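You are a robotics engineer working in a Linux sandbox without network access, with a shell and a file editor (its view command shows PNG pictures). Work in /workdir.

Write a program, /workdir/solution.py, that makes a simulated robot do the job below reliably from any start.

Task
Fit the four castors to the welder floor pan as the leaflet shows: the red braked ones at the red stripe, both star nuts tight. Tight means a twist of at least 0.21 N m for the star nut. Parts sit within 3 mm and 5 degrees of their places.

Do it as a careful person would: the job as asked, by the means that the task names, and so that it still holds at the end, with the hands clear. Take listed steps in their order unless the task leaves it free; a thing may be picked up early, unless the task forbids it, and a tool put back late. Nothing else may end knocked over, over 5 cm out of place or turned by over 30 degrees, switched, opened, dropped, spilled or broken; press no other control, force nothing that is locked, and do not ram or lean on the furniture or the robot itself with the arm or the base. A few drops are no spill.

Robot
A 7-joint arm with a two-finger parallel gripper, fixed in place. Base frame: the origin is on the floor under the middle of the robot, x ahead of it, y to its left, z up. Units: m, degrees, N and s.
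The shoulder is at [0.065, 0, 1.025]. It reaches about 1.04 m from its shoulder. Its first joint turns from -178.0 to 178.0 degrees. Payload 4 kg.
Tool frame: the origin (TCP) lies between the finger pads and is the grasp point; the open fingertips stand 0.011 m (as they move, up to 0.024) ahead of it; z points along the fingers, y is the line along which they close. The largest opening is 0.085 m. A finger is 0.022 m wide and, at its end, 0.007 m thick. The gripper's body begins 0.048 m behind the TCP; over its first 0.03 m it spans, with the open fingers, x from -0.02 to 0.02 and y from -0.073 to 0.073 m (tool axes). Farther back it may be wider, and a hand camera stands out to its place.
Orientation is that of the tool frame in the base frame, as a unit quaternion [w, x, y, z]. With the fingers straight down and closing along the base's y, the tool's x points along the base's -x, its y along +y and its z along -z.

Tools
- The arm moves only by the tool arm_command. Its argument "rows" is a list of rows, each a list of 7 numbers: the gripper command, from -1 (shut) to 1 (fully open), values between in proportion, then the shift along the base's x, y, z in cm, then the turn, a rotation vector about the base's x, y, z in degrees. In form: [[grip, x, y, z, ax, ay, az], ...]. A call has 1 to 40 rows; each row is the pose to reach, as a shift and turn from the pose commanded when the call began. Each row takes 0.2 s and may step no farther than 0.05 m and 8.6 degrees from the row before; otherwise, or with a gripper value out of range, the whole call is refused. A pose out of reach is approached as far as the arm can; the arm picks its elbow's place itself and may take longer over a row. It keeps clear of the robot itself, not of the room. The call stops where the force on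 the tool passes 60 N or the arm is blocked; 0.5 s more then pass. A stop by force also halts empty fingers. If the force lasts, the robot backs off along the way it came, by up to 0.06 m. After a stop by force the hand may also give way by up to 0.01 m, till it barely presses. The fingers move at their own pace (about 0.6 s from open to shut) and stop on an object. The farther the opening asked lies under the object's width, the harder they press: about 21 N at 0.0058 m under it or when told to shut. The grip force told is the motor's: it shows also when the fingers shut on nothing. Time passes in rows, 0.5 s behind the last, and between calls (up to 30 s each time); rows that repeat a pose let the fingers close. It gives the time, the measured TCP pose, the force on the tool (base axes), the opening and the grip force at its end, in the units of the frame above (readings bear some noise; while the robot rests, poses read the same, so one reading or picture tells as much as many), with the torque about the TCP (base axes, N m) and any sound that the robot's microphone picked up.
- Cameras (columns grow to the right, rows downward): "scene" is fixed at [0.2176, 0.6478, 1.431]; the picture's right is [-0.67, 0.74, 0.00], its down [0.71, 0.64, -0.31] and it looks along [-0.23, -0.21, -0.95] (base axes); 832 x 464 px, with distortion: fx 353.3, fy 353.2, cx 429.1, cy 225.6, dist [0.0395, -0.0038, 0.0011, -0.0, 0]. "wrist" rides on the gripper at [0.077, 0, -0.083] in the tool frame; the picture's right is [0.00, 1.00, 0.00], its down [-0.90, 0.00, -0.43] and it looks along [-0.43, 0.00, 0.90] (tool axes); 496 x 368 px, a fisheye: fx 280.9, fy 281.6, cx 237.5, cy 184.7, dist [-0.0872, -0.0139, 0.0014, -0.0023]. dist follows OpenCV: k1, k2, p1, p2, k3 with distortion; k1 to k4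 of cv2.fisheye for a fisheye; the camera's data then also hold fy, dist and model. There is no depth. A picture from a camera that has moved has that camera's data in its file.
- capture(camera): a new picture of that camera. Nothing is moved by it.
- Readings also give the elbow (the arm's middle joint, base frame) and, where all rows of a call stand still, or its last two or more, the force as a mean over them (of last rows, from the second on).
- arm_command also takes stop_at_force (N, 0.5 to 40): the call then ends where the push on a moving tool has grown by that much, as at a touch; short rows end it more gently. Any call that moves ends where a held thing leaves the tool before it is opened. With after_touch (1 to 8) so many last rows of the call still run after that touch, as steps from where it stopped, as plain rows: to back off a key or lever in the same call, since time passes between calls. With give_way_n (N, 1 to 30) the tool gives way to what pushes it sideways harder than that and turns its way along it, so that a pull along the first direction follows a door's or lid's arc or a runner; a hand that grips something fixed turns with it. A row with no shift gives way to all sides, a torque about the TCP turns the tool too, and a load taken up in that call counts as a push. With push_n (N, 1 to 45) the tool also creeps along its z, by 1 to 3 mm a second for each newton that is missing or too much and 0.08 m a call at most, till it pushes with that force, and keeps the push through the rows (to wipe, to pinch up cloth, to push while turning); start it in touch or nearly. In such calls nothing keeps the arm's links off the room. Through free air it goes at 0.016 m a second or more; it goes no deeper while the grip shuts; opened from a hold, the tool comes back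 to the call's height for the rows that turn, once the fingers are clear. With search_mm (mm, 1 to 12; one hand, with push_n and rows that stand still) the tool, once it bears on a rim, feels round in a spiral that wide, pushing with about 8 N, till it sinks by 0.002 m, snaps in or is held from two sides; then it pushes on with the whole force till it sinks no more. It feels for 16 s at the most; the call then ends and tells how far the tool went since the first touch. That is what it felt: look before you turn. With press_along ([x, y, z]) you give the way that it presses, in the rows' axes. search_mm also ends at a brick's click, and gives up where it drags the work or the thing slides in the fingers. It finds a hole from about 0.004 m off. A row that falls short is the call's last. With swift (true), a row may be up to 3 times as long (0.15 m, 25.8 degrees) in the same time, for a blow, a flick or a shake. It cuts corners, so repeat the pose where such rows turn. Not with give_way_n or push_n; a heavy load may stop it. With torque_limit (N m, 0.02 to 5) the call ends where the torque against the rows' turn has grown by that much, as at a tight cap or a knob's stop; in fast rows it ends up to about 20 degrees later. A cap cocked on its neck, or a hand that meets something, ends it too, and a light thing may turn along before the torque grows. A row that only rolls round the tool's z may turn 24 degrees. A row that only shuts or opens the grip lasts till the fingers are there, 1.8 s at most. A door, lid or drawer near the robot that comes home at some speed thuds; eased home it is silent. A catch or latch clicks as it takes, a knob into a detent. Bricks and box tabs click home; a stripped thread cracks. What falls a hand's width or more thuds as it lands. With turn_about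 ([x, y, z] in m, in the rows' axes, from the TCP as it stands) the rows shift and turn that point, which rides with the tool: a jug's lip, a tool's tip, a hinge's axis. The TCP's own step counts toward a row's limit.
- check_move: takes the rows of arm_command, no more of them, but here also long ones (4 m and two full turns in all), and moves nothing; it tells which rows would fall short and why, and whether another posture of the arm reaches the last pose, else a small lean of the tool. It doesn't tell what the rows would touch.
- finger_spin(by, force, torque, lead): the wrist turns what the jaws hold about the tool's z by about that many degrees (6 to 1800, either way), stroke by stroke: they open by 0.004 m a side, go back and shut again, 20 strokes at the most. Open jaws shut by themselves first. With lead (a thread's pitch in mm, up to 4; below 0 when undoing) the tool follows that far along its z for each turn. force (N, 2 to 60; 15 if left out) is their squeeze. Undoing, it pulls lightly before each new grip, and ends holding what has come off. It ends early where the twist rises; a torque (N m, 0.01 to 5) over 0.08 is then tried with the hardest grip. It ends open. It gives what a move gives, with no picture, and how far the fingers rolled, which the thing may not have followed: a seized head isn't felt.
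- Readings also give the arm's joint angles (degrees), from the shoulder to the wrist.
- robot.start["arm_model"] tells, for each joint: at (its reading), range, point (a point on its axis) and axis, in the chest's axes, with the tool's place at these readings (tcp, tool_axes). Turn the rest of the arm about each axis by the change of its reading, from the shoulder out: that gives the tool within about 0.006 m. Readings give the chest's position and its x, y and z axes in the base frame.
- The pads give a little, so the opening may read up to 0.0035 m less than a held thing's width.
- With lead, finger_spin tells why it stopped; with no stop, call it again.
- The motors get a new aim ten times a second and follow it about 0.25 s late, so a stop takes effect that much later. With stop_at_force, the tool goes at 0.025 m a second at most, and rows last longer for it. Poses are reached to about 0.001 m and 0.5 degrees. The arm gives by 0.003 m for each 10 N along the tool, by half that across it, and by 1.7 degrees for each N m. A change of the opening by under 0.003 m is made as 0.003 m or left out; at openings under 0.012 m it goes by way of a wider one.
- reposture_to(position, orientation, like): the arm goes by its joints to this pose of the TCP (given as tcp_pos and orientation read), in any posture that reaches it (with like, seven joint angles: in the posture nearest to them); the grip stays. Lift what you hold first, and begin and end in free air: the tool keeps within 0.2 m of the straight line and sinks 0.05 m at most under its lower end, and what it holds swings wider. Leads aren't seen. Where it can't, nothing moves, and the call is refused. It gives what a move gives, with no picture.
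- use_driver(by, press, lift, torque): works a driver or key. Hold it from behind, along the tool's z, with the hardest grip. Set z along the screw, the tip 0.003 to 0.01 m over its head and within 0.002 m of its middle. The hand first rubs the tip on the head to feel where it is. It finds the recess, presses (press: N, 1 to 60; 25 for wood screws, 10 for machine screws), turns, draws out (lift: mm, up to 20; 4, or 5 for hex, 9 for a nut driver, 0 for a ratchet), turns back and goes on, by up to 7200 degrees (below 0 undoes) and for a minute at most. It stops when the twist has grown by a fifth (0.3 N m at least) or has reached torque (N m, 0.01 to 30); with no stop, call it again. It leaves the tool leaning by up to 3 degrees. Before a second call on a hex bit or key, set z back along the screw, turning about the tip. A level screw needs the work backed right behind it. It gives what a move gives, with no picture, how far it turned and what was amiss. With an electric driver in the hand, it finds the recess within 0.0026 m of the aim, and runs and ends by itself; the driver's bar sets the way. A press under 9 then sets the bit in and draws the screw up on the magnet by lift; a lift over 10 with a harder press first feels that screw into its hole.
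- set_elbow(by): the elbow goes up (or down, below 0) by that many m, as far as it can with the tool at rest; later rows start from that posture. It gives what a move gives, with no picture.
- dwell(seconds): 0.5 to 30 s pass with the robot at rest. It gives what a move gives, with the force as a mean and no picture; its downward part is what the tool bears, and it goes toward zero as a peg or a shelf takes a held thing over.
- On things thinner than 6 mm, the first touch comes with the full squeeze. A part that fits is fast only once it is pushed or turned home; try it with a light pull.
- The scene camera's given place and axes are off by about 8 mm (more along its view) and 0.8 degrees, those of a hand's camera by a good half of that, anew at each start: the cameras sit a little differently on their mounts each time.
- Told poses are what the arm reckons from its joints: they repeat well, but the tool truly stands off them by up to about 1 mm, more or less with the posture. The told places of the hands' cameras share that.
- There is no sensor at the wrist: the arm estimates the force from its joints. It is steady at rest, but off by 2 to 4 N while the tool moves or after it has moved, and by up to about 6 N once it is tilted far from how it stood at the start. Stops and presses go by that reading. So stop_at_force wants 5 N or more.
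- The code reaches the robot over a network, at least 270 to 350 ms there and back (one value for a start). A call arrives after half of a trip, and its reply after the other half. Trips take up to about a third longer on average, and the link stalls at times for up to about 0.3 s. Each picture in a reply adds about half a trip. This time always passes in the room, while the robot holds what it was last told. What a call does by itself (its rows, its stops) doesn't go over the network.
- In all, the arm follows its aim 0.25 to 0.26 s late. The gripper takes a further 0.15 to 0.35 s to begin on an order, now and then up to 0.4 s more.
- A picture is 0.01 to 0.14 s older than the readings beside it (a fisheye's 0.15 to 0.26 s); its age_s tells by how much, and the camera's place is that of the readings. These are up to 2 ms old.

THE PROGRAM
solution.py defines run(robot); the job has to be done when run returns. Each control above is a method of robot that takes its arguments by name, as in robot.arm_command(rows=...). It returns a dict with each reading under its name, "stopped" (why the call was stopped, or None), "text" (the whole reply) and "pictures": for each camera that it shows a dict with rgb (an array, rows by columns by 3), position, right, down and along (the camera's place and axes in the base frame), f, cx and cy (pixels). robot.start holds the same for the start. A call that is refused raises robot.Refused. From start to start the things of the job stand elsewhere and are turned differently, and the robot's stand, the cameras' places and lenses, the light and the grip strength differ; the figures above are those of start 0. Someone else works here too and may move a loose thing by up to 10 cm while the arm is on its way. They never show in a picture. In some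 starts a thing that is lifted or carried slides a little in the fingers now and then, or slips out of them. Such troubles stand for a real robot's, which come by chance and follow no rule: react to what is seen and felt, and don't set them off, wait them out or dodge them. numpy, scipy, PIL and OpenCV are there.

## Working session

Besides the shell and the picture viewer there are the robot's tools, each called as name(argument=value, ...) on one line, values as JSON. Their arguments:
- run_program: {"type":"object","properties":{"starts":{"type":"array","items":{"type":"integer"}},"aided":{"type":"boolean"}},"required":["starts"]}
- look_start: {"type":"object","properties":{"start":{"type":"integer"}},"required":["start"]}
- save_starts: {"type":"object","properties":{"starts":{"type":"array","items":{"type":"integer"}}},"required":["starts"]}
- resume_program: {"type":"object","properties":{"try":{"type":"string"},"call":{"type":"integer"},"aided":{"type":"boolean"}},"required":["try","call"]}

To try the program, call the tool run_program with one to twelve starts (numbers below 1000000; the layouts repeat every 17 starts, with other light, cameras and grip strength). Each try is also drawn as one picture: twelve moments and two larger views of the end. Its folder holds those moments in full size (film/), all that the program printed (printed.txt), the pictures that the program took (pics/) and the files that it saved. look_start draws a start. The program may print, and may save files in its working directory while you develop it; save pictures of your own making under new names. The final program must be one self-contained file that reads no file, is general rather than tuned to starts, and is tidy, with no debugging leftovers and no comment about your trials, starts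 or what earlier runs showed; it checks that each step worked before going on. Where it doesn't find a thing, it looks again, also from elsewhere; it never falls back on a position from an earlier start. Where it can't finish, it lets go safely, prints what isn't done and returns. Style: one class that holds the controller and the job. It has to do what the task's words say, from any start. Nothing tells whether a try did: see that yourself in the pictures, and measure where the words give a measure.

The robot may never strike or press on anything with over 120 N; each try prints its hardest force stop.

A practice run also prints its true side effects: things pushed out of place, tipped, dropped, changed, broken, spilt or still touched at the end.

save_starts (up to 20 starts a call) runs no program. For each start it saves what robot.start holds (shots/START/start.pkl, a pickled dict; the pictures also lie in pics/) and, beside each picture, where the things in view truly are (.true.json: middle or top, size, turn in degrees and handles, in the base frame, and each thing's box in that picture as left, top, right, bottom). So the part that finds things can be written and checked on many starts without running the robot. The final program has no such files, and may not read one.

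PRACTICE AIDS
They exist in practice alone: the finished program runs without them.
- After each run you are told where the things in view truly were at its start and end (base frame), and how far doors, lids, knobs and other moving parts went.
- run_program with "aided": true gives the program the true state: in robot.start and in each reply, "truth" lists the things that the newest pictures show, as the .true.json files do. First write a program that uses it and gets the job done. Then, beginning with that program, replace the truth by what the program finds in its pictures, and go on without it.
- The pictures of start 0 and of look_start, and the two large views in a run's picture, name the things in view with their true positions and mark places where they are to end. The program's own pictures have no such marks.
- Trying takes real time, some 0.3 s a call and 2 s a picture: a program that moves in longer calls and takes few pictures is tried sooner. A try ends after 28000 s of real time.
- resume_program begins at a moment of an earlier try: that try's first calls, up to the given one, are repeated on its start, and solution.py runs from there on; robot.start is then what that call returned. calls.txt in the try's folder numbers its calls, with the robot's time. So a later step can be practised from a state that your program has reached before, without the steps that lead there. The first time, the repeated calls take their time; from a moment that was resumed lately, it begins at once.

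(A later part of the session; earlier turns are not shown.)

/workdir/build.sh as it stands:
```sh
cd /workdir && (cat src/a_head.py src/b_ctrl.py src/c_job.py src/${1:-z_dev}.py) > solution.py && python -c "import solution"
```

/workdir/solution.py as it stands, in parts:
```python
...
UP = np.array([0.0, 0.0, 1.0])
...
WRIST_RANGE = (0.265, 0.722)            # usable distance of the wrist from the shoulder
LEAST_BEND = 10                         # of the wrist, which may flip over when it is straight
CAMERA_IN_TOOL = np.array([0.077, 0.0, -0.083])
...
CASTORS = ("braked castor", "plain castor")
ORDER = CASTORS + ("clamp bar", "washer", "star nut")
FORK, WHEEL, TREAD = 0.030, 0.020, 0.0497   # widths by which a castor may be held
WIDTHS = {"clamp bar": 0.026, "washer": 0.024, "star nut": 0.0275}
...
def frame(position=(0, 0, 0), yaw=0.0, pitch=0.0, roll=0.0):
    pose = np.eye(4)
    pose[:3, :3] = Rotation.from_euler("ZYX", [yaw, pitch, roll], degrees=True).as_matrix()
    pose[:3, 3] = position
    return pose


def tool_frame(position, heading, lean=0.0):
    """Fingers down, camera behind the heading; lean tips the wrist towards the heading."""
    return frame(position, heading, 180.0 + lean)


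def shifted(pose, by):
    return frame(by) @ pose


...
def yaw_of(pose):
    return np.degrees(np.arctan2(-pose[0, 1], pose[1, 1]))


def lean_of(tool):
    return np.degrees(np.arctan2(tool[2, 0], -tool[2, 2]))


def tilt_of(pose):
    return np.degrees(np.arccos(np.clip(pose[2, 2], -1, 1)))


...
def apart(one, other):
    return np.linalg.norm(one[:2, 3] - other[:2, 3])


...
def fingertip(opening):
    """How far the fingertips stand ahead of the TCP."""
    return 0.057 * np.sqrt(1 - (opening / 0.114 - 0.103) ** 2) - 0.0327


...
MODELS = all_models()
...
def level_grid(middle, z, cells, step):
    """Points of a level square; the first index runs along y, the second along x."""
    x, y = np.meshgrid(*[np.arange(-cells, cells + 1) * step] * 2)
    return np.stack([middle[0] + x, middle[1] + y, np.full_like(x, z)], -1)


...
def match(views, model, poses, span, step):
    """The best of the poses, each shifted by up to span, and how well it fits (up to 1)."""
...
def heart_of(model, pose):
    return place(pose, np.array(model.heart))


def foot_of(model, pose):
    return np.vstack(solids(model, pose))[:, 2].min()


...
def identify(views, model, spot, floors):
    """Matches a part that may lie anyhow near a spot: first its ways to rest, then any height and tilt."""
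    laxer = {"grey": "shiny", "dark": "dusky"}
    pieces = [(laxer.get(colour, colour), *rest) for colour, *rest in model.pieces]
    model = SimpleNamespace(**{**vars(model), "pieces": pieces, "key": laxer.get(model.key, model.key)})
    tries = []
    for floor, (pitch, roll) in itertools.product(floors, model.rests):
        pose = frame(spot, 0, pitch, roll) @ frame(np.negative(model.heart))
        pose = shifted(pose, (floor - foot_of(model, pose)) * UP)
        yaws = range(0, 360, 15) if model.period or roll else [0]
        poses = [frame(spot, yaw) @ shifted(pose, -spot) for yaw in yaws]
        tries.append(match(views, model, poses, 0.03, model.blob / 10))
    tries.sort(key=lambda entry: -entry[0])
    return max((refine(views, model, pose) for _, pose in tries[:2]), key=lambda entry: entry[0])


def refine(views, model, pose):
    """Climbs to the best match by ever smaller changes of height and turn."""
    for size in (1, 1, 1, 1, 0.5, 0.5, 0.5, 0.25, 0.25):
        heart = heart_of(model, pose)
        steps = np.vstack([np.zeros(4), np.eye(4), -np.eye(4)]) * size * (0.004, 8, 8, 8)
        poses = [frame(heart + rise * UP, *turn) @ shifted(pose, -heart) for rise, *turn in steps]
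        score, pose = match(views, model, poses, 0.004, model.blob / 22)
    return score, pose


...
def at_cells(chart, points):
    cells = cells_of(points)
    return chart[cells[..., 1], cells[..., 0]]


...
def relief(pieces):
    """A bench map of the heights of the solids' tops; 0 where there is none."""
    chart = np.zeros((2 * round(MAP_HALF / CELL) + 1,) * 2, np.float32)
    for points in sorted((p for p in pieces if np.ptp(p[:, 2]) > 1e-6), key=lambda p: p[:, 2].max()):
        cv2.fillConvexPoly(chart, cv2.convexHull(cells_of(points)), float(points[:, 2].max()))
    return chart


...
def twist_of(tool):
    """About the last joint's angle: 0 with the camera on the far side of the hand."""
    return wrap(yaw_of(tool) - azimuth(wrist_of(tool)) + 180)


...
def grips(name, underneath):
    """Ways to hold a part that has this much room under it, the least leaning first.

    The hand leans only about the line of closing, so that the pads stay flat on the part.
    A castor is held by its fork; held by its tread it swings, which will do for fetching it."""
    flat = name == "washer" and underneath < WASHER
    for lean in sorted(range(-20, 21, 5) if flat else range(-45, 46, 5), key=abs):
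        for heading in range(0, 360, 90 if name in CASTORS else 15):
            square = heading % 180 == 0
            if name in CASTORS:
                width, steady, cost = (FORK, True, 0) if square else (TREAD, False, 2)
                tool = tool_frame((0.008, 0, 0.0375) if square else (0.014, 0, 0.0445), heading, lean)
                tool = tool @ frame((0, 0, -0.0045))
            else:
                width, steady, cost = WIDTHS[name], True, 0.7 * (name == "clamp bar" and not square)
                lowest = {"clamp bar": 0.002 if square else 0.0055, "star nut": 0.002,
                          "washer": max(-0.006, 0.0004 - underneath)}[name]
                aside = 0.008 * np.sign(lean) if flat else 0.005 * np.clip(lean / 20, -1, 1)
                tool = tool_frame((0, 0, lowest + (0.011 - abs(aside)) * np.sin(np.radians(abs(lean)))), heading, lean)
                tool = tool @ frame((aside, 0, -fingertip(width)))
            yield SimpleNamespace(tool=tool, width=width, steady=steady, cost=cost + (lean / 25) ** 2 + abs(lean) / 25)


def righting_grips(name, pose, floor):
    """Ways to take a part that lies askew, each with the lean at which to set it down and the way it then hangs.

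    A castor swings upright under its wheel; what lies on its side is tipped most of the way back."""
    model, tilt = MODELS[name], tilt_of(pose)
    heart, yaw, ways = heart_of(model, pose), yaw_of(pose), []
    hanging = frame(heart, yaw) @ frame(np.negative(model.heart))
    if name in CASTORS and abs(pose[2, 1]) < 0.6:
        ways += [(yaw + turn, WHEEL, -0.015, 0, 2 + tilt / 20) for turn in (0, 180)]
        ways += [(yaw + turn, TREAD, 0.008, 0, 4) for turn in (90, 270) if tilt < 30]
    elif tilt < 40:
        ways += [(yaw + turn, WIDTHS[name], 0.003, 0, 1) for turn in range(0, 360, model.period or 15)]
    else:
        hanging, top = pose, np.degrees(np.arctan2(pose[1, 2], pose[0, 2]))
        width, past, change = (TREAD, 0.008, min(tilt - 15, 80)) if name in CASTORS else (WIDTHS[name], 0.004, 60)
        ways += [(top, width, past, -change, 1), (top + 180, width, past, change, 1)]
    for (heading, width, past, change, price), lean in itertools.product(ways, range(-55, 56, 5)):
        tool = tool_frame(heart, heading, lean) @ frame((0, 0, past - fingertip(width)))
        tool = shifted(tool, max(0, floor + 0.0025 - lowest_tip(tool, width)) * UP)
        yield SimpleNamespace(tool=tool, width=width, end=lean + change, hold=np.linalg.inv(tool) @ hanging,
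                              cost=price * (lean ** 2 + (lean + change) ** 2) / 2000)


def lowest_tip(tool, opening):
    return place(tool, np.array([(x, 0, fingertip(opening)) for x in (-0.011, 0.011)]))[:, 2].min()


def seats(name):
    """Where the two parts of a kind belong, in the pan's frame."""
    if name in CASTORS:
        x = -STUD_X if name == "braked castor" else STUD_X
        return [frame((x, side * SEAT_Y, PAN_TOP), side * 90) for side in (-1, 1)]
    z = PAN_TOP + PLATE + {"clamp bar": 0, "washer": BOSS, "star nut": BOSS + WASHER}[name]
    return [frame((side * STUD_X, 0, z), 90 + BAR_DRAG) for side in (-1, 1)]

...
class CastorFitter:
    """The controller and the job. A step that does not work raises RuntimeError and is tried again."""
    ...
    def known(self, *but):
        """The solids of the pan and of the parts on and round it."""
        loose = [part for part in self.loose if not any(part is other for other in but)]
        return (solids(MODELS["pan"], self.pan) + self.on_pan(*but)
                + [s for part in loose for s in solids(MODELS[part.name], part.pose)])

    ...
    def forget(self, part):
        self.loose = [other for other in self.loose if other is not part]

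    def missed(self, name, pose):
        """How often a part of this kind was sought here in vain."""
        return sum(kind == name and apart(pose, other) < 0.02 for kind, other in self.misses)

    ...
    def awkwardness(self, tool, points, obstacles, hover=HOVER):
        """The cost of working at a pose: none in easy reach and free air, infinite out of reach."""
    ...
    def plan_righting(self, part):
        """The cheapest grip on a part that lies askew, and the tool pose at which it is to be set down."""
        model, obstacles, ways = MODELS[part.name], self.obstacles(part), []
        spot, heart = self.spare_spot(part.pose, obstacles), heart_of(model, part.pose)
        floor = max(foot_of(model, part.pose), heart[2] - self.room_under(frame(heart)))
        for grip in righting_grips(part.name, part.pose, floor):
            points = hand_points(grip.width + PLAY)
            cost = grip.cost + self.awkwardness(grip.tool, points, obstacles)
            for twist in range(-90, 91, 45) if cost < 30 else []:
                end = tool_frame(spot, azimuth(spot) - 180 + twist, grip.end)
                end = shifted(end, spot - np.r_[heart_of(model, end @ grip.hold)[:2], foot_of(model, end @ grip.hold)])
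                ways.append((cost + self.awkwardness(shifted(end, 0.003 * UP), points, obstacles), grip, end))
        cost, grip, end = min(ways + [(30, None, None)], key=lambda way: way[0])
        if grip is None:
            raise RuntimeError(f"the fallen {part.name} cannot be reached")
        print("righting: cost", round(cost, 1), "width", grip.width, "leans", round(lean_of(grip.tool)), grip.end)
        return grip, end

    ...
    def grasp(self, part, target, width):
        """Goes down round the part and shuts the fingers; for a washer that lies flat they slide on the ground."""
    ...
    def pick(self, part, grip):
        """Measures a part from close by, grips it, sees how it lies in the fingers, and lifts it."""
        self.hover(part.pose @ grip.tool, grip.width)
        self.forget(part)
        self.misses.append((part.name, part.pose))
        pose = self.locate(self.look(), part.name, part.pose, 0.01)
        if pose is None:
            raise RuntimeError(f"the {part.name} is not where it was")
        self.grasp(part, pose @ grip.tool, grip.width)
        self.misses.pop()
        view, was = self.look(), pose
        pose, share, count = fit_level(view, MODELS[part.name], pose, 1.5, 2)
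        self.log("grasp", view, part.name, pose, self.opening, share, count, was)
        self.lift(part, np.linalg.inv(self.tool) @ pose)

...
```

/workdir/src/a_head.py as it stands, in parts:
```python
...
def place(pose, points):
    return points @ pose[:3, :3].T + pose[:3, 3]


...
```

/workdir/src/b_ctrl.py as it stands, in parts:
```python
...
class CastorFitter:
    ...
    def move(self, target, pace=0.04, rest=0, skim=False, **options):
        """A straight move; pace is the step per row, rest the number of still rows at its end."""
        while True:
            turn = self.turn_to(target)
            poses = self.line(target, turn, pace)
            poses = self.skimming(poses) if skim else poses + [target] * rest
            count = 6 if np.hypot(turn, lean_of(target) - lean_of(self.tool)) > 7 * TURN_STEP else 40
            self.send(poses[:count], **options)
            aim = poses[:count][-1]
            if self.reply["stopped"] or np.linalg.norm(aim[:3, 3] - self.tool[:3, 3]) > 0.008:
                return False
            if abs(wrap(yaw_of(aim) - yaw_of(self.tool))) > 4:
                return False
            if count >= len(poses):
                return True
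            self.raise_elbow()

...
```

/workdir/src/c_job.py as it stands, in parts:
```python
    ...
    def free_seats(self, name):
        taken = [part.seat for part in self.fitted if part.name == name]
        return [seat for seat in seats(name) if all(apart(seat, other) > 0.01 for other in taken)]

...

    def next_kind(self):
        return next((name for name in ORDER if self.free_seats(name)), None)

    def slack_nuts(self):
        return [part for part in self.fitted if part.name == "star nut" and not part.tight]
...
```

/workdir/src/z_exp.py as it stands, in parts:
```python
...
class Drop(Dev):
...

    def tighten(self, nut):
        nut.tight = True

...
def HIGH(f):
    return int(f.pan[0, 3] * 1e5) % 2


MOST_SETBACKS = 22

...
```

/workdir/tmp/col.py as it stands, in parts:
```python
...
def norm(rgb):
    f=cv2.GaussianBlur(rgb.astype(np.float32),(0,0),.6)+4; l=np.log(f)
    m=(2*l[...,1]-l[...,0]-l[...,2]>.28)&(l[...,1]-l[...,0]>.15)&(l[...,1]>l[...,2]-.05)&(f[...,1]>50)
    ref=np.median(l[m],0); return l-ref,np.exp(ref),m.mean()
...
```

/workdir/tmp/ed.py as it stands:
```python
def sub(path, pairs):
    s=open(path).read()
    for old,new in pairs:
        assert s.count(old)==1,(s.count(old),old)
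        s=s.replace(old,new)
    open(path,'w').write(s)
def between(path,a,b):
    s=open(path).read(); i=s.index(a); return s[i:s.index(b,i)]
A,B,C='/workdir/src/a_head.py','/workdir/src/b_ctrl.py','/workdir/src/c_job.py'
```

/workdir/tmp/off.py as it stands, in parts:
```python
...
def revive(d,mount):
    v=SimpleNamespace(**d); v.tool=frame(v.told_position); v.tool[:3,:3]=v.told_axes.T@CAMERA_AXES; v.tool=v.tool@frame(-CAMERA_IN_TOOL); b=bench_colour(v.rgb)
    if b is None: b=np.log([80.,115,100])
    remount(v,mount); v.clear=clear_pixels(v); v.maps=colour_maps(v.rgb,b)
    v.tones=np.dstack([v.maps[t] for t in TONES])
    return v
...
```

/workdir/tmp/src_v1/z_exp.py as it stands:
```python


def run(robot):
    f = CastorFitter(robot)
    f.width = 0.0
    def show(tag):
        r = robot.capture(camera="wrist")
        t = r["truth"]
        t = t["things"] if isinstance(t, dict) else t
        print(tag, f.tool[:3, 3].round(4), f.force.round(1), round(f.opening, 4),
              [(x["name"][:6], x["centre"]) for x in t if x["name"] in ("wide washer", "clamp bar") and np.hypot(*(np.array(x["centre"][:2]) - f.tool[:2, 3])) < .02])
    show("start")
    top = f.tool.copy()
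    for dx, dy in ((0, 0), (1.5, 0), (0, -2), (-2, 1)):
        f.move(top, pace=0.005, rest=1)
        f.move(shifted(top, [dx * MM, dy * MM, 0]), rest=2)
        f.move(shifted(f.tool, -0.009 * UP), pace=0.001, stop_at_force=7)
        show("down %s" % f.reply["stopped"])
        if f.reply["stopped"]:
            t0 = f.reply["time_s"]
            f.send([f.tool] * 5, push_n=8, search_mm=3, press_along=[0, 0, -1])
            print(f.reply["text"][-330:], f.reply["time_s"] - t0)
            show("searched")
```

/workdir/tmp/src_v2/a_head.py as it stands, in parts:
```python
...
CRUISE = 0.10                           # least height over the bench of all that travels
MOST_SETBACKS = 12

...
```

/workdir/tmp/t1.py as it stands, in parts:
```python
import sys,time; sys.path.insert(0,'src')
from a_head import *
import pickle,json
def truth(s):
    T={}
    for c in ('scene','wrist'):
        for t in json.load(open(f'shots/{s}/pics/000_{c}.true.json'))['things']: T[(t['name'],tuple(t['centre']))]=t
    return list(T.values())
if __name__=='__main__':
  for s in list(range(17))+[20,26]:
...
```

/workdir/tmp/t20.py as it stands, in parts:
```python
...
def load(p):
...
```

```bash
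cd /workdir/tmp && cat > e1.py <<'EOF'
from ed import *
old=between(B,"def righting_grips","def lowest_tip")
new='''def righting_grips(name, pose, floor):
    """Ways to take a part that lies askew, each with the way it then hangs and the lean and twists to set it down at.

    A castor swings upright under its wheel. What lies on its side is tipped most of the way back; where there is
    no room for that, it is first only moved and laid across the arm, a castor also by the edges of its plate."""
    model, tilt = MODELS[name], tilt_of(pose)
    heart, yaw = heart_of(model, pose), yaw_of(pose)
    hanging = frame(heart, yaw) @ frame(np.negative(model.heart))

    def ways(headings, width, past, price, change=0, cost=0, aim=heart, twists=range(-90, 91, 45)):
        for heading, lean in itertools.product(headings, range(-MOST_LEAN, MOST_LEAN + 1, 5)):
            tool = tool_frame(aim, heading, lean) @ frame((0, 0, past - fingertip(width)))
            tool = shifted(tool, max(0, floor + 0.0025 - lowest_tip(tool, width)) * UP)
            if abs(lean + change) <= MOST_LEAN:
                yield SimpleNamespace(tool=tool, width=width, hold=np.linalg.inv(tool) @ hanging, end=lean + change,
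                                      twists=twists, cost=cost + price * (lean ** 2 + (lean + change) ** 2) / 2000)
    if name in CASTORS and abs(pose[2, 1]) < 0.6:
        yield from ways((yaw, yaw + 180), WHEEL, -0.015, 2 + tilt / 20)
        yield from ways((yaw + 90, yaw + 270) * (tilt < 30), TREAD, 0.008, 4)
    elif tilt < 40:
        yield from ways(yaw + np.arange(0, 360, model.period or 15), WIDTHS[name], 0.003, 1)
    else:
        hanging, top = pose, np.degrees(np.arctan2(pose[1, 2], pose[0, 2]))
        width, past, change = (TREAD, 0.008, min(tilt - 15, 80)) if name in CASTORS else (WIDTHS[name], 0.004, 60)
        yield from ways([top], width, past, 1, -change)
        yield from ways([top + 180], width, past, 1, change)
        yield from ways((top, top + 180), width, 0.6 * past, 4, cost=8, twists=(-90, 90))
        if name in CASTORS:
            yield from ways((top, top + 180), PLATE_SIDE, -0.006, 6, cost=10, aim=pose[:3, 3], twists=(-90, 90))
        else:
            yield from ways((top + 90, top + 270), model.height, past, 4, cost=10, twists=(0,))


'''
sub(B,[(old,new),("for lean in sorted(range(-20, 21, 5) if flat else range(-45, 46, 5), key=abs):","for lean in sorted(range(-20, 21, 5) if flat else range(-MOST_LEAN, MOST_LEAN + 1, 5), key=abs):")])
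sub(A,[("FORK, WHEEL, TREAD = 0.030, 0.020, 0.0497   # widths by which a castor may be held","FORK, WHEEL, TREAD, PLATE_SIDE = 0.030, 0.020, 0.0497, 0.050    # widths by which a castor may be held"),
("LEAST_BEND = 10 ","MOST_LEAN = 45                          # of the hand\nLEAST_BEND = 10 "),
("return max((refine(views, model, pose) for _, pose in tries[:2]), key=lambda entry: entry[0])","return max((refine(views, model, pose, min(floors)) for _, pose in tries[:2]), key=lambda entry: entry[0])"),
('''def refine(views, model, pose):
    """Climbs to the best match by ever smaller changes of height and turn."""''','''def refine(views, model, pose, floor):
    """Climbs to the best match above the floor by ever smaller changes of height and turn."""'''),
('''        score, pose = match(views, model, poses, 0.004, model.blob / 22)''','''        poses = [shifted(other, max(0, floor - 0.002 - foot_of(model, other)) * UP) for other in poses]
        score, pose = match(views, model, poses, 0.004, model.blob / 22)''')])
sub(C,[("""            cost = grip.cost + self.awkwardness(grip.tool, points, obstacles)
            for twist in range(-90, 91, 45) if cost < 30 else []:""","""            cost = grip.cost + self.awkwardness(grip.tool, points, obstacles) + 4 * self.missed(grip.width, grip.tool)
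            for twist in grip.twists if cost < 30 else []:"""),
("""        self.forget(part)
        self.grasp(part, grip.tool, grip.width)
""","""        self.forget(part)
        self.misses.append((grip.width, grip.tool))
        self.grasp(part, grip.tool, grip.width)
"""),
('''    def missed(self, name, pose):
        """How often a part of this kind was sought here in vain."""
        return sum(kind == name and apart(pose, other) < 0.02 for kind, other in self.misses)''','''    def missed(self, what, pose):
        """How often a part of this name, or a grip of this width, was tried here in vain."""
        return sum(tried == what and apart(pose, other) < 0.02 for tried, other in self.misses)''')])
EOF
python e1.py && cd .. && sh build.sh z_exp && cd tmp && cat > t42.py <<'EOF'
from off import *
import solution as S
from solution import *
for (s,v,part),k in zip(pickle.load(open('fallen.pkl','rb')),(4,9,7,9)):
    f=S.CastorFitter.__new__(S.CastorFitter); f.__dict__.update(v); part=f.loose[-1]
    d=pickle.load(open(f'/workdir/runs/025_start{s}/insp{k:03d}.pkl','rb')); vs=[revive(w,d['mount']) for w in d['views']]
    model=MODELS[part.name]; heart=heart_of(model,part.pose); spot=np.r_[heart[:2],f.bench]
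    f.forget(part)
    under = np.maximum(at_cells(relief(f.known()), level_grid(spot, 0, 1, 0.02)), f.bench)
    sc,pose=S.identify(vs,model,heart,np.unique(under.round(3))[:2])
    T=d['truth']; T=T['things'] if isinstance(T,dict) else T
    t=min((x for x in T if x['name']==part.name),key=lambda x:np.linalg.norm(x['centre']-heart))
    print(s,round(sc,2),'tilt',round(tilt_of(pose)),t['tilt'],'plate err',((pose[:3,3]-t['centre'])*1000).round(),'was',((part.pose[:3,3]-t['centre'])*1000).round())
    part.pose=pose; f.loose.append(part)
    try:
        g,e=f.plan_righting(part)
        print('   twists',round(twist_of(g.tool)),round(twist_of(e)))
        if g.end==round(lean_of(g.tool)):
            part.pose=e@g.hold; g,e=f.plan_righting(part); print('   twists',round(twist_of(g.tool)),round(twist_of(e)))
    except RuntimeError as e: print(e)
EOF
python t42.py
```

```text
47 0.89 tilt 107 98 plate err [-3.  0.  6.] was [-7.  2.  3.]
righting: cost 8.6 width 0.0497 leans 5 5
   twists 22 93
righting: cost 2.5 width 0.0497 leans 35 -45
   twists -107 69
50 0.88 tilt 130 123 plate err [-2.  2.  5.] was [ 3. -0.  2.]
righting: cost 8.8 width 0.0497 leans 0 0
   twists -20 -90
righting: cost 2.6 width 0.0497 leans 35 -45
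   twists -109 -68
54 0.83 tilt 116 103 plate err [ 5. -1. 12.] was [ 11. -10.  21.]
righting: cost 10.3 width 0.05 leans 0 0
   twists 45 -86
righting: cost 2.6 width 0.0497 leans 35 -45
   twists -109 67
57 0.77 tilt 120 102 plate err [-2.  1. 17.] was [-2.  0.  9.]
righting: cost 10.3 width 0.05 leans 0 0
   twists -4 -86
righting: cost 2.5 width 0.0497 leans 35 -45
   twists -111 31
```

```bash
cd /workdir/tmp && cat > e2.py <<'EOF'
from ed import *
sub(B,[("""            yield from ways((top, top + 180), PLATE_SIDE, -0.006, 6, cost=10, aim=pose[:3, 3], twists=(-90, 90))
""","""            plate = place(pose, -0.005 * UP)
            yield from ways((top, top + 180), PLATE_SIDE, 0.002, 6, cost=10, aim=plate, twists=(-90, 90))
""")])
s=open('/workdir/src/z_exp.py').read()
s=s.replace("    return int(f.pan[0, 3] * 1e5) % 2","    return True")
s=s.replace("    def tighten(self, nut):","""    def next_kind(self):
        return next((name for name in CASTORS if self.free_seats(name)), None)

    def tighten(self, nut):""")
s=s.replace("MOST_SETBACKS = 22","MOST_SETBACKS = 12")
open('/workdir/src/z_exp2.py','w').write(s)
EOF
python e2.py && cd .. && sh build.sh z_exp2
```

```text
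(no output)
```

run_program(starts=[47,50,54,57,48,52,46,43], aided=true)

```text
start 47: the program ran to its end; ended at 173 s after 73 calls; force stops 0; side effects: none; picture: runs/026_start47/film.png
truly, at the start (base frame, m): welder floor pan middle [0.399, 0.557, 0.756], turned -48.0 degrees; braked castor middle [0.519, 0.277, 0.732], turned -17.0 degrees; braked castor middle [0.188, 0.602, 0.732], turned 142.0 degrees; clamp bar middle [0.083, 0.63, 0.739], turned -155.0 degrees; wide washer middle [0.236, 0.427, 0.746], turned -37.0 degrees; plain castor middle [0.234, 0.717, 0.732], turned -23.0 degrees; plain castor middle [0.669, 0.506, 0.732], turned -23.0 degrees; clamp bar middle [0.429, 0.19, 0.739], turned 81.0 degrees; wide washer middle [0.282, 0.392, 0.746], turned -37.0 degrees; star nut middle [0.158, 0.49, 0.736], turned -52.0 degrees; star nut middle [0.426, 0.344, 0.736], turned -155.0 degrees; braked castor wheel middle [0.177, 0.611, 0.771], turned to -0.0 degrees (shut 0.0, open 360.0); braked castor fork middle [0.184, 0.605, 0.752], turned to 0.0 degrees (shut 0.0, open 360.0); braked castor pedal middle [0.161, 0.623, 0.742], turned to -0.0 degrees (shut 0.0, open 24.0); brass outlet guide middle [0.017, 0.735, 0.746], turned 45.0 degrees; grooved feed roll middle [-0.042, 0.771, 0.736], turned -45.0 degrees
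truly, at the end (base frame, m): welder floor pan middle [0.399, 0.557, 0.756], turned -48.0 degrees; braked castor middle [0.409, 0.607, 0.752], turned 39.0 degrees; braked castor middle [0.188, 0.602, 0.732], turned 142.0 degrees; clamp bar middle [0.083, 0.63, 0.739], turned -155.0 degrees; wide washer middle [0.236, 0.427, 0.746], turned -37.0 degrees; plain castor middle [0.234, 0.717, 0.732], turned -23.0 degrees; plain castor middle [0.669, 0.506, 0.732], turned -23.0 degrees; clamp bar middle [0.429, 0.19, 0.739], turned 81.0 degrees; star nut middle [0.158, 0.49, 0.736], turned -52.0 degrees; star nut middle [0.426, 0.344, 0.736], turned -155.0 degrees; braked castor wheel middle [0.419, 0.617, 0.791], turned to 0.6 degrees (shut 0.0, open 360.0); braked castor fork middle [0.412, 0.611, 0.772], turned to 5.3 degrees (shut 0.0, open 360.0); braked castor pedal middle [0.433, 0.631, 0.762], turned to -0.0 degrees (shut 0.0, open 24.0); castor base leaflet middle [0.538, 0.761, 0.863], turned -51.0 degrees; plain castor wheel middle [0.247, 0.711, 0.771], turned to -0.0 degrees (shut 0.0, open 360.0); plain castor fork middle [0.238, 0.715, 0.752], turned to 0.0 degrees (shut 0.0, open 360.0)
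truly, parts that move: braked castor wheel turns from 0 (shut) to 360 (open) degrees: -0 at the start, -0.1 to 0.6 on the way, 0.6 at the end; braked castor fork turns from 0 (shut) to 360 (open) degrees: 0 at the start, -0.2 to 5.3 on the way, 5.3 at the end; braked castor pedal turns from 0 (shut) to 24 (open) degrees: -0 at the start, -0 to -0 on the way, -0 at the end; plain castor wheel turns from 0 (shut) to 360 (open) degrees: -0 at the start, -0 to -0 on the way, -0 at the end; plain castor fork turns from 0 (shut) to 360 (open) degrees: 0 at the start, 0 to 0 on the way, 0 at the end; plain castor fork turns from 0 (shut) to 360 (open) degrees: 0 at the start, 0 to 0 on the way, 0 at the end; plain castor fork turns from 0 (shut) to 360 (open) degrees: 0 at the start, 0 to 0 on the way, 0 at the end; braked castor wheel turns from 0 (shut) to 360 (open) degrees: -0 at the start, -0 to -0 on the way, -0 at the end
aceback (most recent call last):

start 50: the program ran to its end; ended at 251 s after 110 calls; force stops 0; side effects: none; picture: runs/026_start50/film.png
truly, at the start (base frame, m): welder floor pan middle [0.404, 0.449, 0.756], turned 43.0 degrees; braked castor middle [0.432, 0.25, 0.732], turned 164.0 degrees; braked castor middle [0.215, 0.597, 0.732], turned -118.0 degrees; clamp bar middle [0.053, 0.538, 0.739], turned 64.0 degrees; wide washer middle [0.168, 0.411, 0.746], turned -31.0 degrees; plain castor middle [0.257, 0.732, 0.732], turned -131.0 degrees; plain castor middle [0.609, 0.363, 0.732], turned -164.0 degrees; clamp bar middle [0.497, 0.164, 0.739], turned -75.0 degrees; wide washer middle [0.218, 0.382, 0.746], turned -31.0 degrees; star nut middle [0.082, 0.419, 0.736], turned 68.0 degrees; star nut middle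 [0.285, 0.169, 0.736], turned -149.0 degrees; braked castor wheel middle [0.418, 0.253, 0.771], turned to -0.0 degrees (shut 0.0, open 360.0); braked castor fork middle [0.427, 0.251, 0.752], turned to 0.0 degrees (shut 0.0, open 360.0); braked castor pedal middle [0.399, 0.259, 0.742], turned to -0.0 degrees (shut 0.0, open 24.0); plain castor wheel middle [0.596, 0.359, 0.771], turned to -0.0 degrees (shut 0.0, open 360.0); plain castor fork middle [0.605, 0.361, 0.752], turned to 0.0 degrees (shut 0.0, open 360.0)
truly, at the end (base frame, m): welder floor pan middle [0.404, 0.449, 0.756], turned 43.0 degrees; braked castor middle [0.432, 0.25, 0.732], turned 164.0 degrees; braked castor middle [0.371, 0.371, 0.757], turned -57.0 degrees; clamp bar middle [0.053, 0.538, 0.739], turned 64.0 degrees; wide washer middle [0.168, 0.411, 0.746], turned -31.0 degrees; plain castor middle [0.257, 0.732, 0.732], turned -131.0 degrees; plain castor middle [0.609, 0.363, 0.732], turned -164.0 degrees; clamp bar middle [0.497, 0.164, 0.739], turned -75.0 degrees; wide washer middle [0.218, 0.382, 0.746], turned -31.0 degrees; star nut middle [0.082, 0.419, 0.736], turned 68.0 degrees; star nut middle [0.285, 0.169, 0.736], turned -149.0 degrees; braked castor wheel middle [0.371, 0.354, 0.794], turned to 14.8 degrees (shut 0.0, open 360.0); braked castor fork middle [0.37, 0.364, 0.776], turned to -7.9 degrees (shut 0.0, open 360.0); braked castor pedal middle [0.384, 0.339, 0.766], turned to -0.0 degrees (shut 0.0, open 24.0); braked castor wheel middle [0.418, 0.253, 0.771], turned to -0.0 degrees (shut 0.0, open 360.0); braked castor pedal middle [0.399, 0.259, 0.742], turned to -0.0 degrees (shut 0.0, open 24.0)
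truly, parts that move: braked castor wheel turns from 0 (shut) to 360 (open) degrees: -0 at the start, -0 to 28.5 on the way, 14.8 at the end; braked castor fork turns from 0 (shut) to 360 (open) degrees: 0 at the start, -7.9 to 13.8 on the way, -7.9 at the end; braked castor pedal turns from 0 (shut) to 24 (open) degrees: -0 at the start, -0 to -0 on the way, -0 at the end; plain castor wheel turns from 0 (shut) to 360 (open) degrees: -0 at the start, -0 to -0 on the way, -0 at the end; plain castor fork turns from 0 (shut) to 360 (open) degrees: 0 at the start, 0 to 0 on the way, 0 at the end; braked castor wheel turns from 0 (shut) to 360 (open) degrees: -0 at the start, -0 to -0 on the way, -0 at the end; braked castor wheel turns from 0 (shut) to 360 (open) degrees: -0 at the start, -0 to -0 on the way, -0 at the end; braked castor wheel turns from 0 (shut) to 360 (open) degrees: 28.2 at the start, 28.2 to 28.2 on the way, 28.2 at the end
aceback (most recent call last):

start 54: the program ran to its end; ended at 1097 s after 505 calls; force stops 0; side effects: none; picture: runs/026_start54/film.png
truly, at the start (base frame, m): welder floor pan middle [0.5, 0.562, 0.756], turned -71.0 degrees; braked castor middle [0.59, 0.35, 0.732], turned 117.0 degrees; braked castor middle [0.259, 0.683, 0.732], turned -141.0 degrees; clamp bar middle [0.167, 0.596, 0.739], turned 7.0 degrees; wide washer middle [0.276, 0.502, 0.746], turned -42.0 degrees; plain castor middle [0.339, 0.76, 0.732], turned 167.0 degrees; plain castor middle [0.66, 0.253, 0.732], turned 76.0 degrees; clamp bar middle [0.547, 0.211, 0.739], turned 27.0 degrees; wide washer middle [0.319, 0.463, 0.746], turned -42.0 degrees; star nut middle [0.37, 0.406, 0.736], turned -44.0 degrees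; star nut middle [0.391, 0.307, 0.736], turned -101.0 degrees; plain castor wheel middle [0.663, 0.267, 0.771], turned to -0.0 degrees (shut 0.0, open 360.0); plain castor fork middle [0.661, 0.258, 0.752], turned to 0.0 degrees (shut 0.0, open 360.0); braked castor wheel middle [0.584, 0.363, 0.771], turned to -0.0 degrees (shut 0.0, open 360.0); braked castor fork middle [0.588, 0.355, 0.752], turned to 0.0 degrees (shut 0.0, open 360.0); braked castor pedal middle [0.574, 0.381, 0.742], turned to -0.0 degrees (shut 0.0, open 24.0)
truly, at the end (base frame, m): welder floor pan middle [0.5, 0.562, 0.756], turned -71.0 degrees; braked castor middle [0.533, 0.669, 0.752], turned 19.0 degrees; braked castor middle [0.408, 0.625, 0.752], turned -161.0 degrees; clamp bar middle [0.167, 0.596, 0.739], turned 7.0 degrees; wide washer middle [0.276, 0.502, 0.746], turned -42.0 degrees; plain castor middle [0.592, 0.499, 0.752], turned 19.0 degrees; plain castor middle [0.467, 0.456, 0.752], turned -161.0 degrees; clamp bar middle [0.547, 0.211, 0.739], turned 27.0 degrees; wide washer middle [0.319, 0.463, 0.746], turned -42.0 degrees; star nut middle [0.37, 0.406, 0.736], turned -44.0 degrees; star nut middle [0.391, 0.307, 0.736], turned -101.0 degrees; plain castor wheel middle [0.605, 0.503, 0.791], turned to -0.1 degrees (shut 0.0, open 360.0); plain castor fork middle [0.597, 0.5, 0.772], turned to -2.8 degrees (shut 0.0, open 360.0); plain castor wheel middle [0.454, 0.451, 0.791], turned to 24.1 degrees (shut 0.0, open 360.0); plain castor fork middle [0.462, 0.454, 0.772], turned to -0.5 degrees (shut 0.0, open 360.0); braked castor wheel middle [0.546, 0.673, 0.791], turned to 0.0 degrees (shut 0.0, open 360.0)
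truly, parts that move: plain castor wheel turns from 0 (shut) to 360 (open) degrees: -0 at the start, -0 to 45.5 on the way, 20 at the end; plain castor fork turns from 0 (shut) to 360 (open) degrees: 0 at the start, -11.5 to 11.6 on the way, 0.2 at the end; braked castor wheel turns from 0 (shut) to 360 (open) degrees: -0 at the start, -65.7 to 11 on the way, 0 at the end; braked castor fork turns from 0 (shut) to 360 (open) degrees: 0 at the start, -4.3 to 5.8 on the way, -3.2 at the end; braked castor pedal turns from 0 (shut) to 24 (open) degrees: -0 at the start, -0 to -0 on the way, -0 at the end; braked castor wheel turns from 0 (shut) to 360 (open) degrees: -0 at the start, -0 to -0 on the way, -0 at the end; braked castor wheel turns from 0 (shut) to 360 (open) degrees: -0 at the start, -0 to -0 on the way, -0 at the end; braked castor wheel turns from 0 (shut) to 360 (open) degrees: -65.6 at the start, -65.6 to -65.6 on the way, -65.6 at the end
 NOT DONE: fit a clamp bar, fit a clamp bar, fit a washer, fi

start 57: the program ran to its end; ended at 548 s after 232 calls; force stops 0; side effects: none; picture: runs/026_start57/film.png
truly, at the start (base frame, m): welder floor pan middle [0.364, 0.478, 0.756], turned 132.0 degrees; braked castor middle [0.503, 0.299, 0.732], turned -166.0 degrees; braked castor middle [0.216, 0.626, 0.732], turned 174.0 degrees; clamp bar middle [0.187, 0.454, 0.739], turned 55.0 degrees; wide washer middle [0.22, 0.374, 0.746], turned -45.0 degrees; plain castor middle [0.29, 0.769, 0.732], turned 98.0 degrees; plain castor middle [0.629, 0.364, 0.732], turned 155.0 degrees; clamp bar middle [0.384, 0.235, 0.739], turned -80.0 degrees; wide washer middle [0.261, 0.333, 0.746], turned -45.0 degrees; star nut middle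 [0.142, 0.405, 0.736], turned -27.0 degrees; star nut middle [0.326, 0.297, 0.736], turned 37.0 degrees; braked castor wheel middle [0.489, 0.295, 0.771], turned to -0.0 degrees (shut 0.0, open 360.0); braked castor fork middle [0.498, 0.297, 0.752], turned to 0.0 degrees (shut 0.0, open 360.0); braked castor pedal middle [0.469, 0.291, 0.742], turned to -0.0 degrees (shut 0.0, open 24.0); plain castor wheel middle [0.617, 0.369, 0.771], turned to -0.0 degrees (shut 0.0, open 360.0); plain castor fork middle [0.625, 0.366, 0.752], turned to 0.0 degrees (shut 0.0, open 360.0)
truly, at the end (base frame, m): welder floor pan middle [0.364, 0.478, 0.756], turned 132.0 degrees; braked castor middle [0.468, 0.349, 0.732], turned -149.0 degrees; braked castor middle [0.352, 0.402, 0.757], turned -130.0 degrees; clamp bar middle [0.187, 0.454, 0.739], turned 55.0 degrees; wide washer middle [0.22, 0.374, 0.746], turned -45.0 degrees; plain castor middle [0.29, 0.769, 0.732], turned 98.0 degrees; plain castor middle [0.629, 0.364, 0.732], turned 155.0 degrees; clamp bar middle [0.384, 0.232, 0.739], turned -83.0 degrees; wide washer middle [0.261, 0.333, 0.746], turned -45.0 degrees; star nut middle [0.142, 0.405, 0.736], turned -27.0 degrees; star nut middle [0.326, 0.297, 0.736], turned 37.0 degrees; braked castor wheel middle [0.339, 0.386, 0.792], turned to 1.4 degrees (shut 0.0, open 360.0); braked castor fork middle [0.346, 0.395, 0.775], turned to -0.4 degrees (shut 0.0, open 360.0); washer rest middle [0.24, 0.354, 0.737], turned -45.0 degrees; braked castor wheel middle [0.455, 0.345, 0.771], turned to -24.0 degrees (shut 0.0, open 360.0); braked castor pedal middle [0.436, 0.338, 0.742], turned to -0.0 degrees (shut 0.0, open 24.0)
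truly, parts that move: braked castor wheel turns from 0 (shut) to 360 (open) degrees: -0 at the start, -24 to 46.2 on the way, 1.4 at the end; braked castor fork turns from 0 (shut) to 360 (open) degrees: 0 at the start, -13.1 to 8.8 on the way, -0.4 at the end; braked castor pedal turns from 0 (shut) to 24 (open) degrees: -0 at the start, -0 to -0 on the way, -0 at the end; plain castor wheel turns from 0 (shut) to 360 (open) degrees: -0 at the start, -0 to -0 on the way, -0 at the end; plain castor fork turns from 0 (shut) to 360 (open) degrees: 0 at the start, 0 to 0 on the way, 0 at the end; braked castor wheel turns from 0 (shut) to 360 (open) degrees: -0 at the start, -0 to -0 on the way, -0 at the end; braked castor wheel turns from 0 (shut) to 360 (open) degrees: -0 at the start, -0 to -0 on the way, -0 at the end; braked castor wheel turns from 0 (shut) to 360 (open) degrees: -9.9 at the start, -9.9 to -9.9 on the way, -9.9 at the end
468 the arm did not get through (stopped i | aceback (most recent call last):

start 48: the program ran to its end; ended at 269 s after 117 calls; force stops 0; side effects: none; picture: runs/026_start48/film.png
truly, at the start (base frame, m): welder floor pan middle [0.318, 0.459, 0.756], turned 47.0 degrees; braked castor middle [0.381, 0.278, 0.732], turned -49.0 degrees; braked castor middle [0.099, 0.533, 0.732], turned -77.0 degrees; clamp bar middle [0.175, 0.702, 0.739], turned 59.0 degrees; wide washer middle [0.203, 0.317, 0.746], turned -49.0 degrees; plain castor middle [0.176, 0.59, 0.732], turned 29.0 degrees; plain castor middle [0.498, 0.203, 0.732], turned 21.0 degrees; clamp bar middle [0.507, 0.338, 0.739], turned 140.0 degrees; wide washer middle [0.241, 0.273, 0.746], turned -49.0 degrees; star nut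 middle [0.131, 0.391, 0.736], turned 145.0 degrees; star nut middle [0.303, 0.23, 0.736], turned 77.0 degrees; braked castor wheel middle [0.102, 0.519, 0.771], turned to -0.0 degrees (shut 0.0, open 360.0); braked castor fork middle [0.1, 0.528, 0.752], turned to 0.0 degrees (shut 0.0, open 360.0); braked castor pedal middle [0.106, 0.5, 0.742], turned to -0.0 degrees (shut 0.0, open 24.0); brass outlet guide middle [-0.019, 0.629, 0.746], turned 45.0 degrees; grooved feed roll middle [-0.078, 0.665, 0.736], turned -45.0 degrees
truly, at the end (base frame, m): welder floor pan middle [0.318, 0.459, 0.756], turned 47.0 degrees; braked castor middle [0.288, 0.431, 0.752], turned 132.0 degrees; braked castor middle [0.156, 0.543, 0.734], turned -42.0 degrees; clamp bar middle [0.175, 0.702, 0.739], turned 59.0 degrees; wide washer middle [0.203, 0.317, 0.746], turned -49.0 degrees; plain castor middle [0.176, 0.59, 0.732], turned 29.0 degrees; plain castor middle [0.498, 0.203, 0.732], turned 21.0 degrees; clamp bar middle [0.507, 0.338, 0.739], turned 140.0 degrees; wide washer middle [0.241, 0.273, 0.746], turned -49.0 degrees; star nut middle [0.131, 0.391, 0.736], turned 145.0 degrees; star nut middle [0.303, 0.23, 0.736], turned 77.0 degrees; braked castor wheel middle [0.278, 0.441, 0.791], turned to -0.4 degrees (shut 0.0, open 360.0); braked castor fork middle [0.284, 0.434, 0.772], turned to 2.8 degrees (shut 0.0, open 360.0); braked castor pedal middle [0.264, 0.455, 0.762], turned to -0.0 degrees (shut 0.0, open 24.0); braked castor wheel middle [0.164, 0.531, 0.772], turned to 3.6 degrees (shut 0.0, open 360.0); braked castor pedal middle [0.178, 0.516, 0.743], turned to -0.0 degrees (shut 0.0, open 24.0)
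truly, parts that move: braked castor wheel turns from 0 (shut) to 360 (open) degrees: -0 at the start, -0.4 to 3.6 on the way, 3.6 at the end; braked castor fork turns from 0 (shut) to 360 (open) degrees: 0 at the start, -7.7 to 2.8 on the way, 2.8 at the end; braked castor pedal turns from 0 (shut) to 24 (open) degrees: -0 at the start, -0 to -0 on the way, -0 at the end; plain castor wheel turns from 0 (shut) to 360 (open) degrees: -0 at the start, -0 to -0 on the way, -0 at the end; braked castor wheel turns from 0 (shut) to 360 (open) degrees: -0 at the start, -0 to -0 on the way, -0 at the end; braked castor wheel turns from 0 (shut) to 360 (open) degrees: -0 at the start, -0 to -0 on the way, -0 at the end; plain castor fork turns from 0 (shut) to 360 (open) degrees: 0 at the start, 0 to 0 on the way, 0 at the end; braked castor wheel turns from 0 (shut) to 360 (open) degrees: 3.6 at the start, 3.6 to 3.6 on the way, 3.6 at the end
aceback (most recent call last):

start 52: the program ran to its end; ended at 178 s after 73 calls; force stops 0; side effects: none; picture: runs/026_start52/film.png
truly, at the start (base frame, m): welder floor pan middle [0.311, 0.513, 0.756], turned -49.0 degrees; braked castor middle [0.438, 0.366, 0.732], turned -150.0 degrees; braked castor middle [0.068, 0.612, 0.732], turned -106.0 degrees; clamp bar middle [0.169, 0.707, 0.739], turned 52.0 degrees; wide washer middle [0.179, 0.387, 0.746], turned -36.0 degrees; plain castor middle [0.242, 0.741, 0.732], turned -124.0 degrees; plain castor middle [0.514, 0.407, 0.732], turned 20.0 degrees; clamp bar middle [0.441, 0.194, 0.739], turned 179.0 degrees; wide washer middle [0.225, 0.353, 0.746], turned -36.0 degrees; star nut middle [0.083, 0.443, 0.736], turned 51.0 degrees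; star nut middle [0.388, 0.28, 0.736], turned -24.0 degrees; braked castor wheel middle [0.426, 0.359, 0.771], turned to -0.0 degrees (shut 0.0, open 360.0); braked castor fork middle [0.434, 0.363, 0.752], turned to 0.0 degrees (shut 0.0, open 360.0); braked castor pedal middle [0.408, 0.349, 0.742], turned to -0.0 degrees (shut 0.0, open 24.0); plain castor wheel middle [0.528, 0.412, 0.771], turned to -0.0 degrees (shut 0.0, open 360.0); plain castor fork middle [0.519, 0.409, 0.752], turned to 0.0 degrees (shut 0.0, open 360.0)
truly, at the end (base frame, m): welder floor pan middle [0.311, 0.513, 0.756], turned -49.0 degrees; braked castor middle [0.283, 0.479, 0.752], turned -149.0 degrees; braked castor middle [0.068, 0.612, 0.732], turned -106.0 degrees; clamp bar middle [0.169, 0.707, 0.739], turned 52.0 degrees; wide washer middle [0.179, 0.387, 0.746], turned -36.0 degrees; plain castor middle [0.242, 0.741, 0.732], turned -124.0 degrees; plain castor middle [0.514, 0.407, 0.732], turned 20.0 degrees; clamp bar middle [0.441, 0.194, 0.739], turned 179.0 degrees; wide washer middle [0.225, 0.353, 0.746], turned -36.0 degrees; star nut middle [0.083, 0.443, 0.736], turned 51.0 degrees; star nut middle [0.388, 0.28, 0.736], turned -24.0 degrees; braked castor wheel middle [0.27, 0.472, 0.791], turned to 0.6 degrees (shut 0.0, open 360.0); braked castor fork middle [0.278, 0.476, 0.772], turned to -3.5 degrees (shut 0.0, open 360.0); braked castor pedal middle [0.252, 0.463, 0.762], turned to -0.0 degrees (shut 0.0, open 24.0); washer rest middle [0.202, 0.37, 0.737], turned -36.0 degrees; braked castor wheel middle [0.064, 0.599, 0.771], turned to -0.0 degrees (shut 0.0, open 360.0)
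truly, parts that move: braked castor wheel turns from 0 (shut) to 360 (open) degrees: -0 at the start, -0 to 0.6 on the way, 0.6 at the end; braked castor fork turns from 0 (shut) to 360 (open) degrees: 0 at the start, -3.5 to 0 on the way, -3.5 at the end; braked castor pedal turns from 0 (shut) to 24 (open) degrees: -0 at the start, -0 to -0 on the way, -0 at the end; plain castor wheel turns from 0 (shut) to 360 (open) degrees: -0 at the start, -0 to -0 on the way, -0 at the end; plain castor fork turns from 0 (shut) to 360 (open) degrees: 0 at the start, 0 to 0 on the way, 0 at the end; braked castor wheel turns from 0 (shut) to 360 (open) degrees: -0 at the start, -0 to -0 on the way, -0 at the end; braked castor wheel turns from 0 (shut) to 360 (open) degrees: -0 at the start, -0 to -0 on the way, -0 at the end; braked castor wheel turns from 0 (shut) to 360 (open) degrees: 0.6 at the start, 0.6 to 0.6 on the way, 0.6 at the end
aceback (most recent call last):

start 46: the program ran to its end; ended at 301 s after 124 calls; force stops 0; side effects: none; picture: runs/026_start46/film.png
truly, at the start (base frame, m): welder floor pan middle [0.379, 0.41, 0.756], turned -39.0 degrees; braked castor middle [0.438, 0.185, 0.732], turned 179.0 degrees; braked castor middle [0.118, 0.446, 0.732], turned -50.0 degrees; clamp bar middle [0.042, 0.509, 0.739], turned -8.0 degrees; wide washer middle [0.191, 0.364, 0.746], turned -35.0 degrees; plain castor middle [0.145, 0.585, 0.732], turned -106.0 degrees; plain castor middle [0.582, 0.306, 0.732], turned 6.0 degrees; clamp bar middle [0.452, 0.062, 0.739], turned -91.0 degrees; wide washer middle [0.239, 0.33, 0.746], turned -35.0 degrees; star nut middle [0.107, 0.347, 0.736], turned -130.0 degrees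; star nut middle [0.312, 0.211, 0.736], turned -161.0 degrees; braked castor wheel middle [0.127, 0.435, 0.771], turned to -0.0 degrees (shut 0.0, open 360.0); braked castor fork middle [0.122, 0.442, 0.752], turned to 0.0 degrees (shut 0.0, open 360.0); braked castor pedal middle [0.14, 0.42, 0.742], turned to -0.0 degrees (shut 0.0, open 24.0); plain castor wheel middle [0.141, 0.572, 0.771], turned to -0.0 degrees (shut 0.0, open 360.0); plain castor fork middle [0.143, 0.58, 0.752], turned to 0.0 degrees (shut 0.0, open 360.0)
truly, at the end (base frame, m): welder floor pan middle [0.379, 0.41, 0.756], turned -39.0 degrees; braked castor middle [0.322, 0.301, 0.743], turned -130.0 degrees; braked castor middle [0.139, 0.46, 0.732], turned -38.0 degrees; clamp bar middle [0.042, 0.509, 0.739], turned -8.0 degrees; wide washer middle [0.191, 0.364, 0.746], turned -35.0 degrees; plain castor middle [0.145, 0.585, 0.732], turned -106.0 degrees; plain castor middle [0.582, 0.306, 0.732], turned 6.0 degrees; clamp bar middle [0.452, 0.062, 0.739], turned -91.0 degrees; wide washer middle [0.239, 0.33, 0.746], turned -35.0 degrees; star nut middle [0.107, 0.347, 0.736], turned -130.0 degrees; star nut middle [0.312, 0.211, 0.736], turned -161.0 degrees; braked castor wheel middle [0.304, 0.278, 0.773], turned to -2.5 degrees (shut 0.0, open 360.0); braked castor fork middle [0.314, 0.291, 0.759], turned to 1.2 degrees (shut 0.0, open 360.0); washer rest middle [0.215, 0.347, 0.737], turned -35.0 degrees; braked castor pedal middle [0.167, 0.44, 0.742], turned to -0.0 degrees (shut 0.0, open 24.0); braked castor wheel middle [0.151, 0.452, 0.771], turned to -1.1 degrees (shut 0.0, open 360.0)
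truly, parts that move: braked castor wheel turns from 0 (shut) to 360 (open) degrees: -0 at the start, -5.2 to -0 on the way, -2.5 at the end; braked castor fork turns from 0 (shut) to 360 (open) degrees: 0 at the start, -0.3 to 2.3 on the way, 1.2 at the end; braked castor pedal turns from 0 (shut) to 24 (open) degrees: -0 at the start, -0 to 0.4 on the way, -0 at the end; plain castor wheel turns from 0 (shut) to 360 (open) degrees: -0 at the start, -0 to -0 on the way, -0 at the end; plain castor fork turns from 0 (shut) to 360 (open) degrees: 0 at the start, 0 to 0 on the way, 0 at the end; braked castor wheel turns from 0 (shut) to 360 (open) degrees: -0 at the start, -0 to -0 on the way, -0 at the end; braked castor wheel turns from 0 (shut) to 360 (open) degrees: -0 at the start, -0 to -0 on the way, -0 at the end; braked castor wheel turns from 0 (shut) to 360 (open) degrees: -1.1 at the start, -1.1 to -1.1 on the way, -1.1 at the end
230 the braked castor is not where it was | aceback (most recent call last):

start 43: the program ran to its end; ended at 362 s after 148 calls; force stops 0; side effects: none; picture: runs/026_start43/film.png
truly, at the start (base frame, m): welder floor pan middle [0.415, 0.612, 0.756], turned -53.0 degrees; braked castor middle [0.46, 0.349, 0.732], turned -17.0 degrees; braked castor middle [0.211, 0.704, 0.732], turned 137.0 degrees; clamp bar middle [0.078, 0.683, 0.739], turned 81.0 degrees; wide washer middle [0.245, 0.483, 0.746], turned -61.0 degrees; plain castor middle [0.226, 0.808, 0.732], turned -53.0 degrees; plain castor middle [0.666, 0.46, 0.732], turned 49.0 degrees; clamp bar middle [0.587, 0.416, 0.739], turned 25.0 degrees; wide washer middle [0.273, 0.432, 0.746], turned -61.0 degrees; star nut middle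 [0.212, 0.606, 0.736], turned -143.0 degrees; star nut middle [0.354, 0.407, 0.736], turned -23.0 degrees; washer rest middle [0.259, 0.458, 0.737], turned -61.0 degrees; braked castor wheel middle [0.473, 0.345, 0.771], turned to -0.0 degrees (shut 0.0, open 360.0); braked castor fork middle [0.465, 0.347, 0.752], turned to 0.0 degrees (shut 0.0, open 360.0); braked castor wheel middle [0.201, 0.714, 0.771], turned to -0.0 degrees (shut 0.0, open 360.0); braked castor fork middle [0.207, 0.707, 0.752], turned to 0.0 degrees (shut 0.0, open 360.0)
truly, at the end (base frame, m): welder floor pan middle [0.415, 0.612, 0.756], turned -53.0 degrees; braked castor middle [0.305, 0.556, 0.745], turned -168.0 degrees; braked castor middle [0.211, 0.704, 0.732], turned 137.0 degrees; clamp bar middle [0.078, 0.683, 0.739], turned 81.0 degrees; wide washer middle [0.244, 0.48, 0.746], turned -67.0 degrees; plain castor middle [0.226, 0.808, 0.732], turned -53.0 degrees; plain castor middle [0.666, 0.46, 0.732], turned 49.0 degrees; clamp bar middle [0.587, 0.416, 0.739], turned 25.0 degrees; wide washer middle [0.269, 0.427, 0.746], turned -66.0 degrees; star nut middle [0.212, 0.606, 0.736], turned -143.0 degrees; star nut middle [0.358, 0.399, 0.736], turned -18.0 degrees; braked castor wheel middle [0.277, 0.549, 0.774], turned to -6.6 degrees (shut 0.0, open 360.0); braked castor fork middle [0.292, 0.553, 0.76], turned to -9.5 degrees (shut 0.0, open 360.0); braked castor pedal middle [0.269, 0.554, 0.74], turned to 0.0 degrees (shut 0.0, open 24.0); washer rest middle [0.255, 0.453, 0.737], turned -68.0 degrees; braked castor wheel middle [0.201, 0.714, 0.771], turned to -0.0 degrees (shut 0.0, open 360.0)
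truly, parts that move: braked castor wheel turns from 0 (shut) to 360 (open) degrees: -0 at the start, -0 to -0 on the way, -0 at the end; braked castor fork turns from 0 (shut) to 360 (open) degrees: 0 at the start, 0 to 0 on the way, 0 at the end; braked castor wheel turns from 0 (shut) to 360 (open) degrees: -0 at the start, -0 to -0 on the way, -0 at the end; braked castor fork turns from 0 (shut) to 360 (open) degrees: 0 at the start, 0 to 0 on the way, 0 at the end; braked castor fork turns from 0 (shut) to 360 (open) degrees: 0 at the start, -14.7 to 0.4 on the way, -9.5 at the end; braked castor pedal turns from 0 (shut) to 24 (open) degrees: -0 at the start, -0 to -0 on the way, 0 at the end; braked castor wheel turns from 0 (shut) to 360 (open) degrees: -0 at the start, -6.6 to 6.7 on the way, -6.6 at the end; plain castor wheel turns from 0 (shut) to 360 (open) degrees: -0 at the start, -0 to -0 on the way, -0 at the end
280 the braked castor is not where it was | aceback (most recent call last):
```

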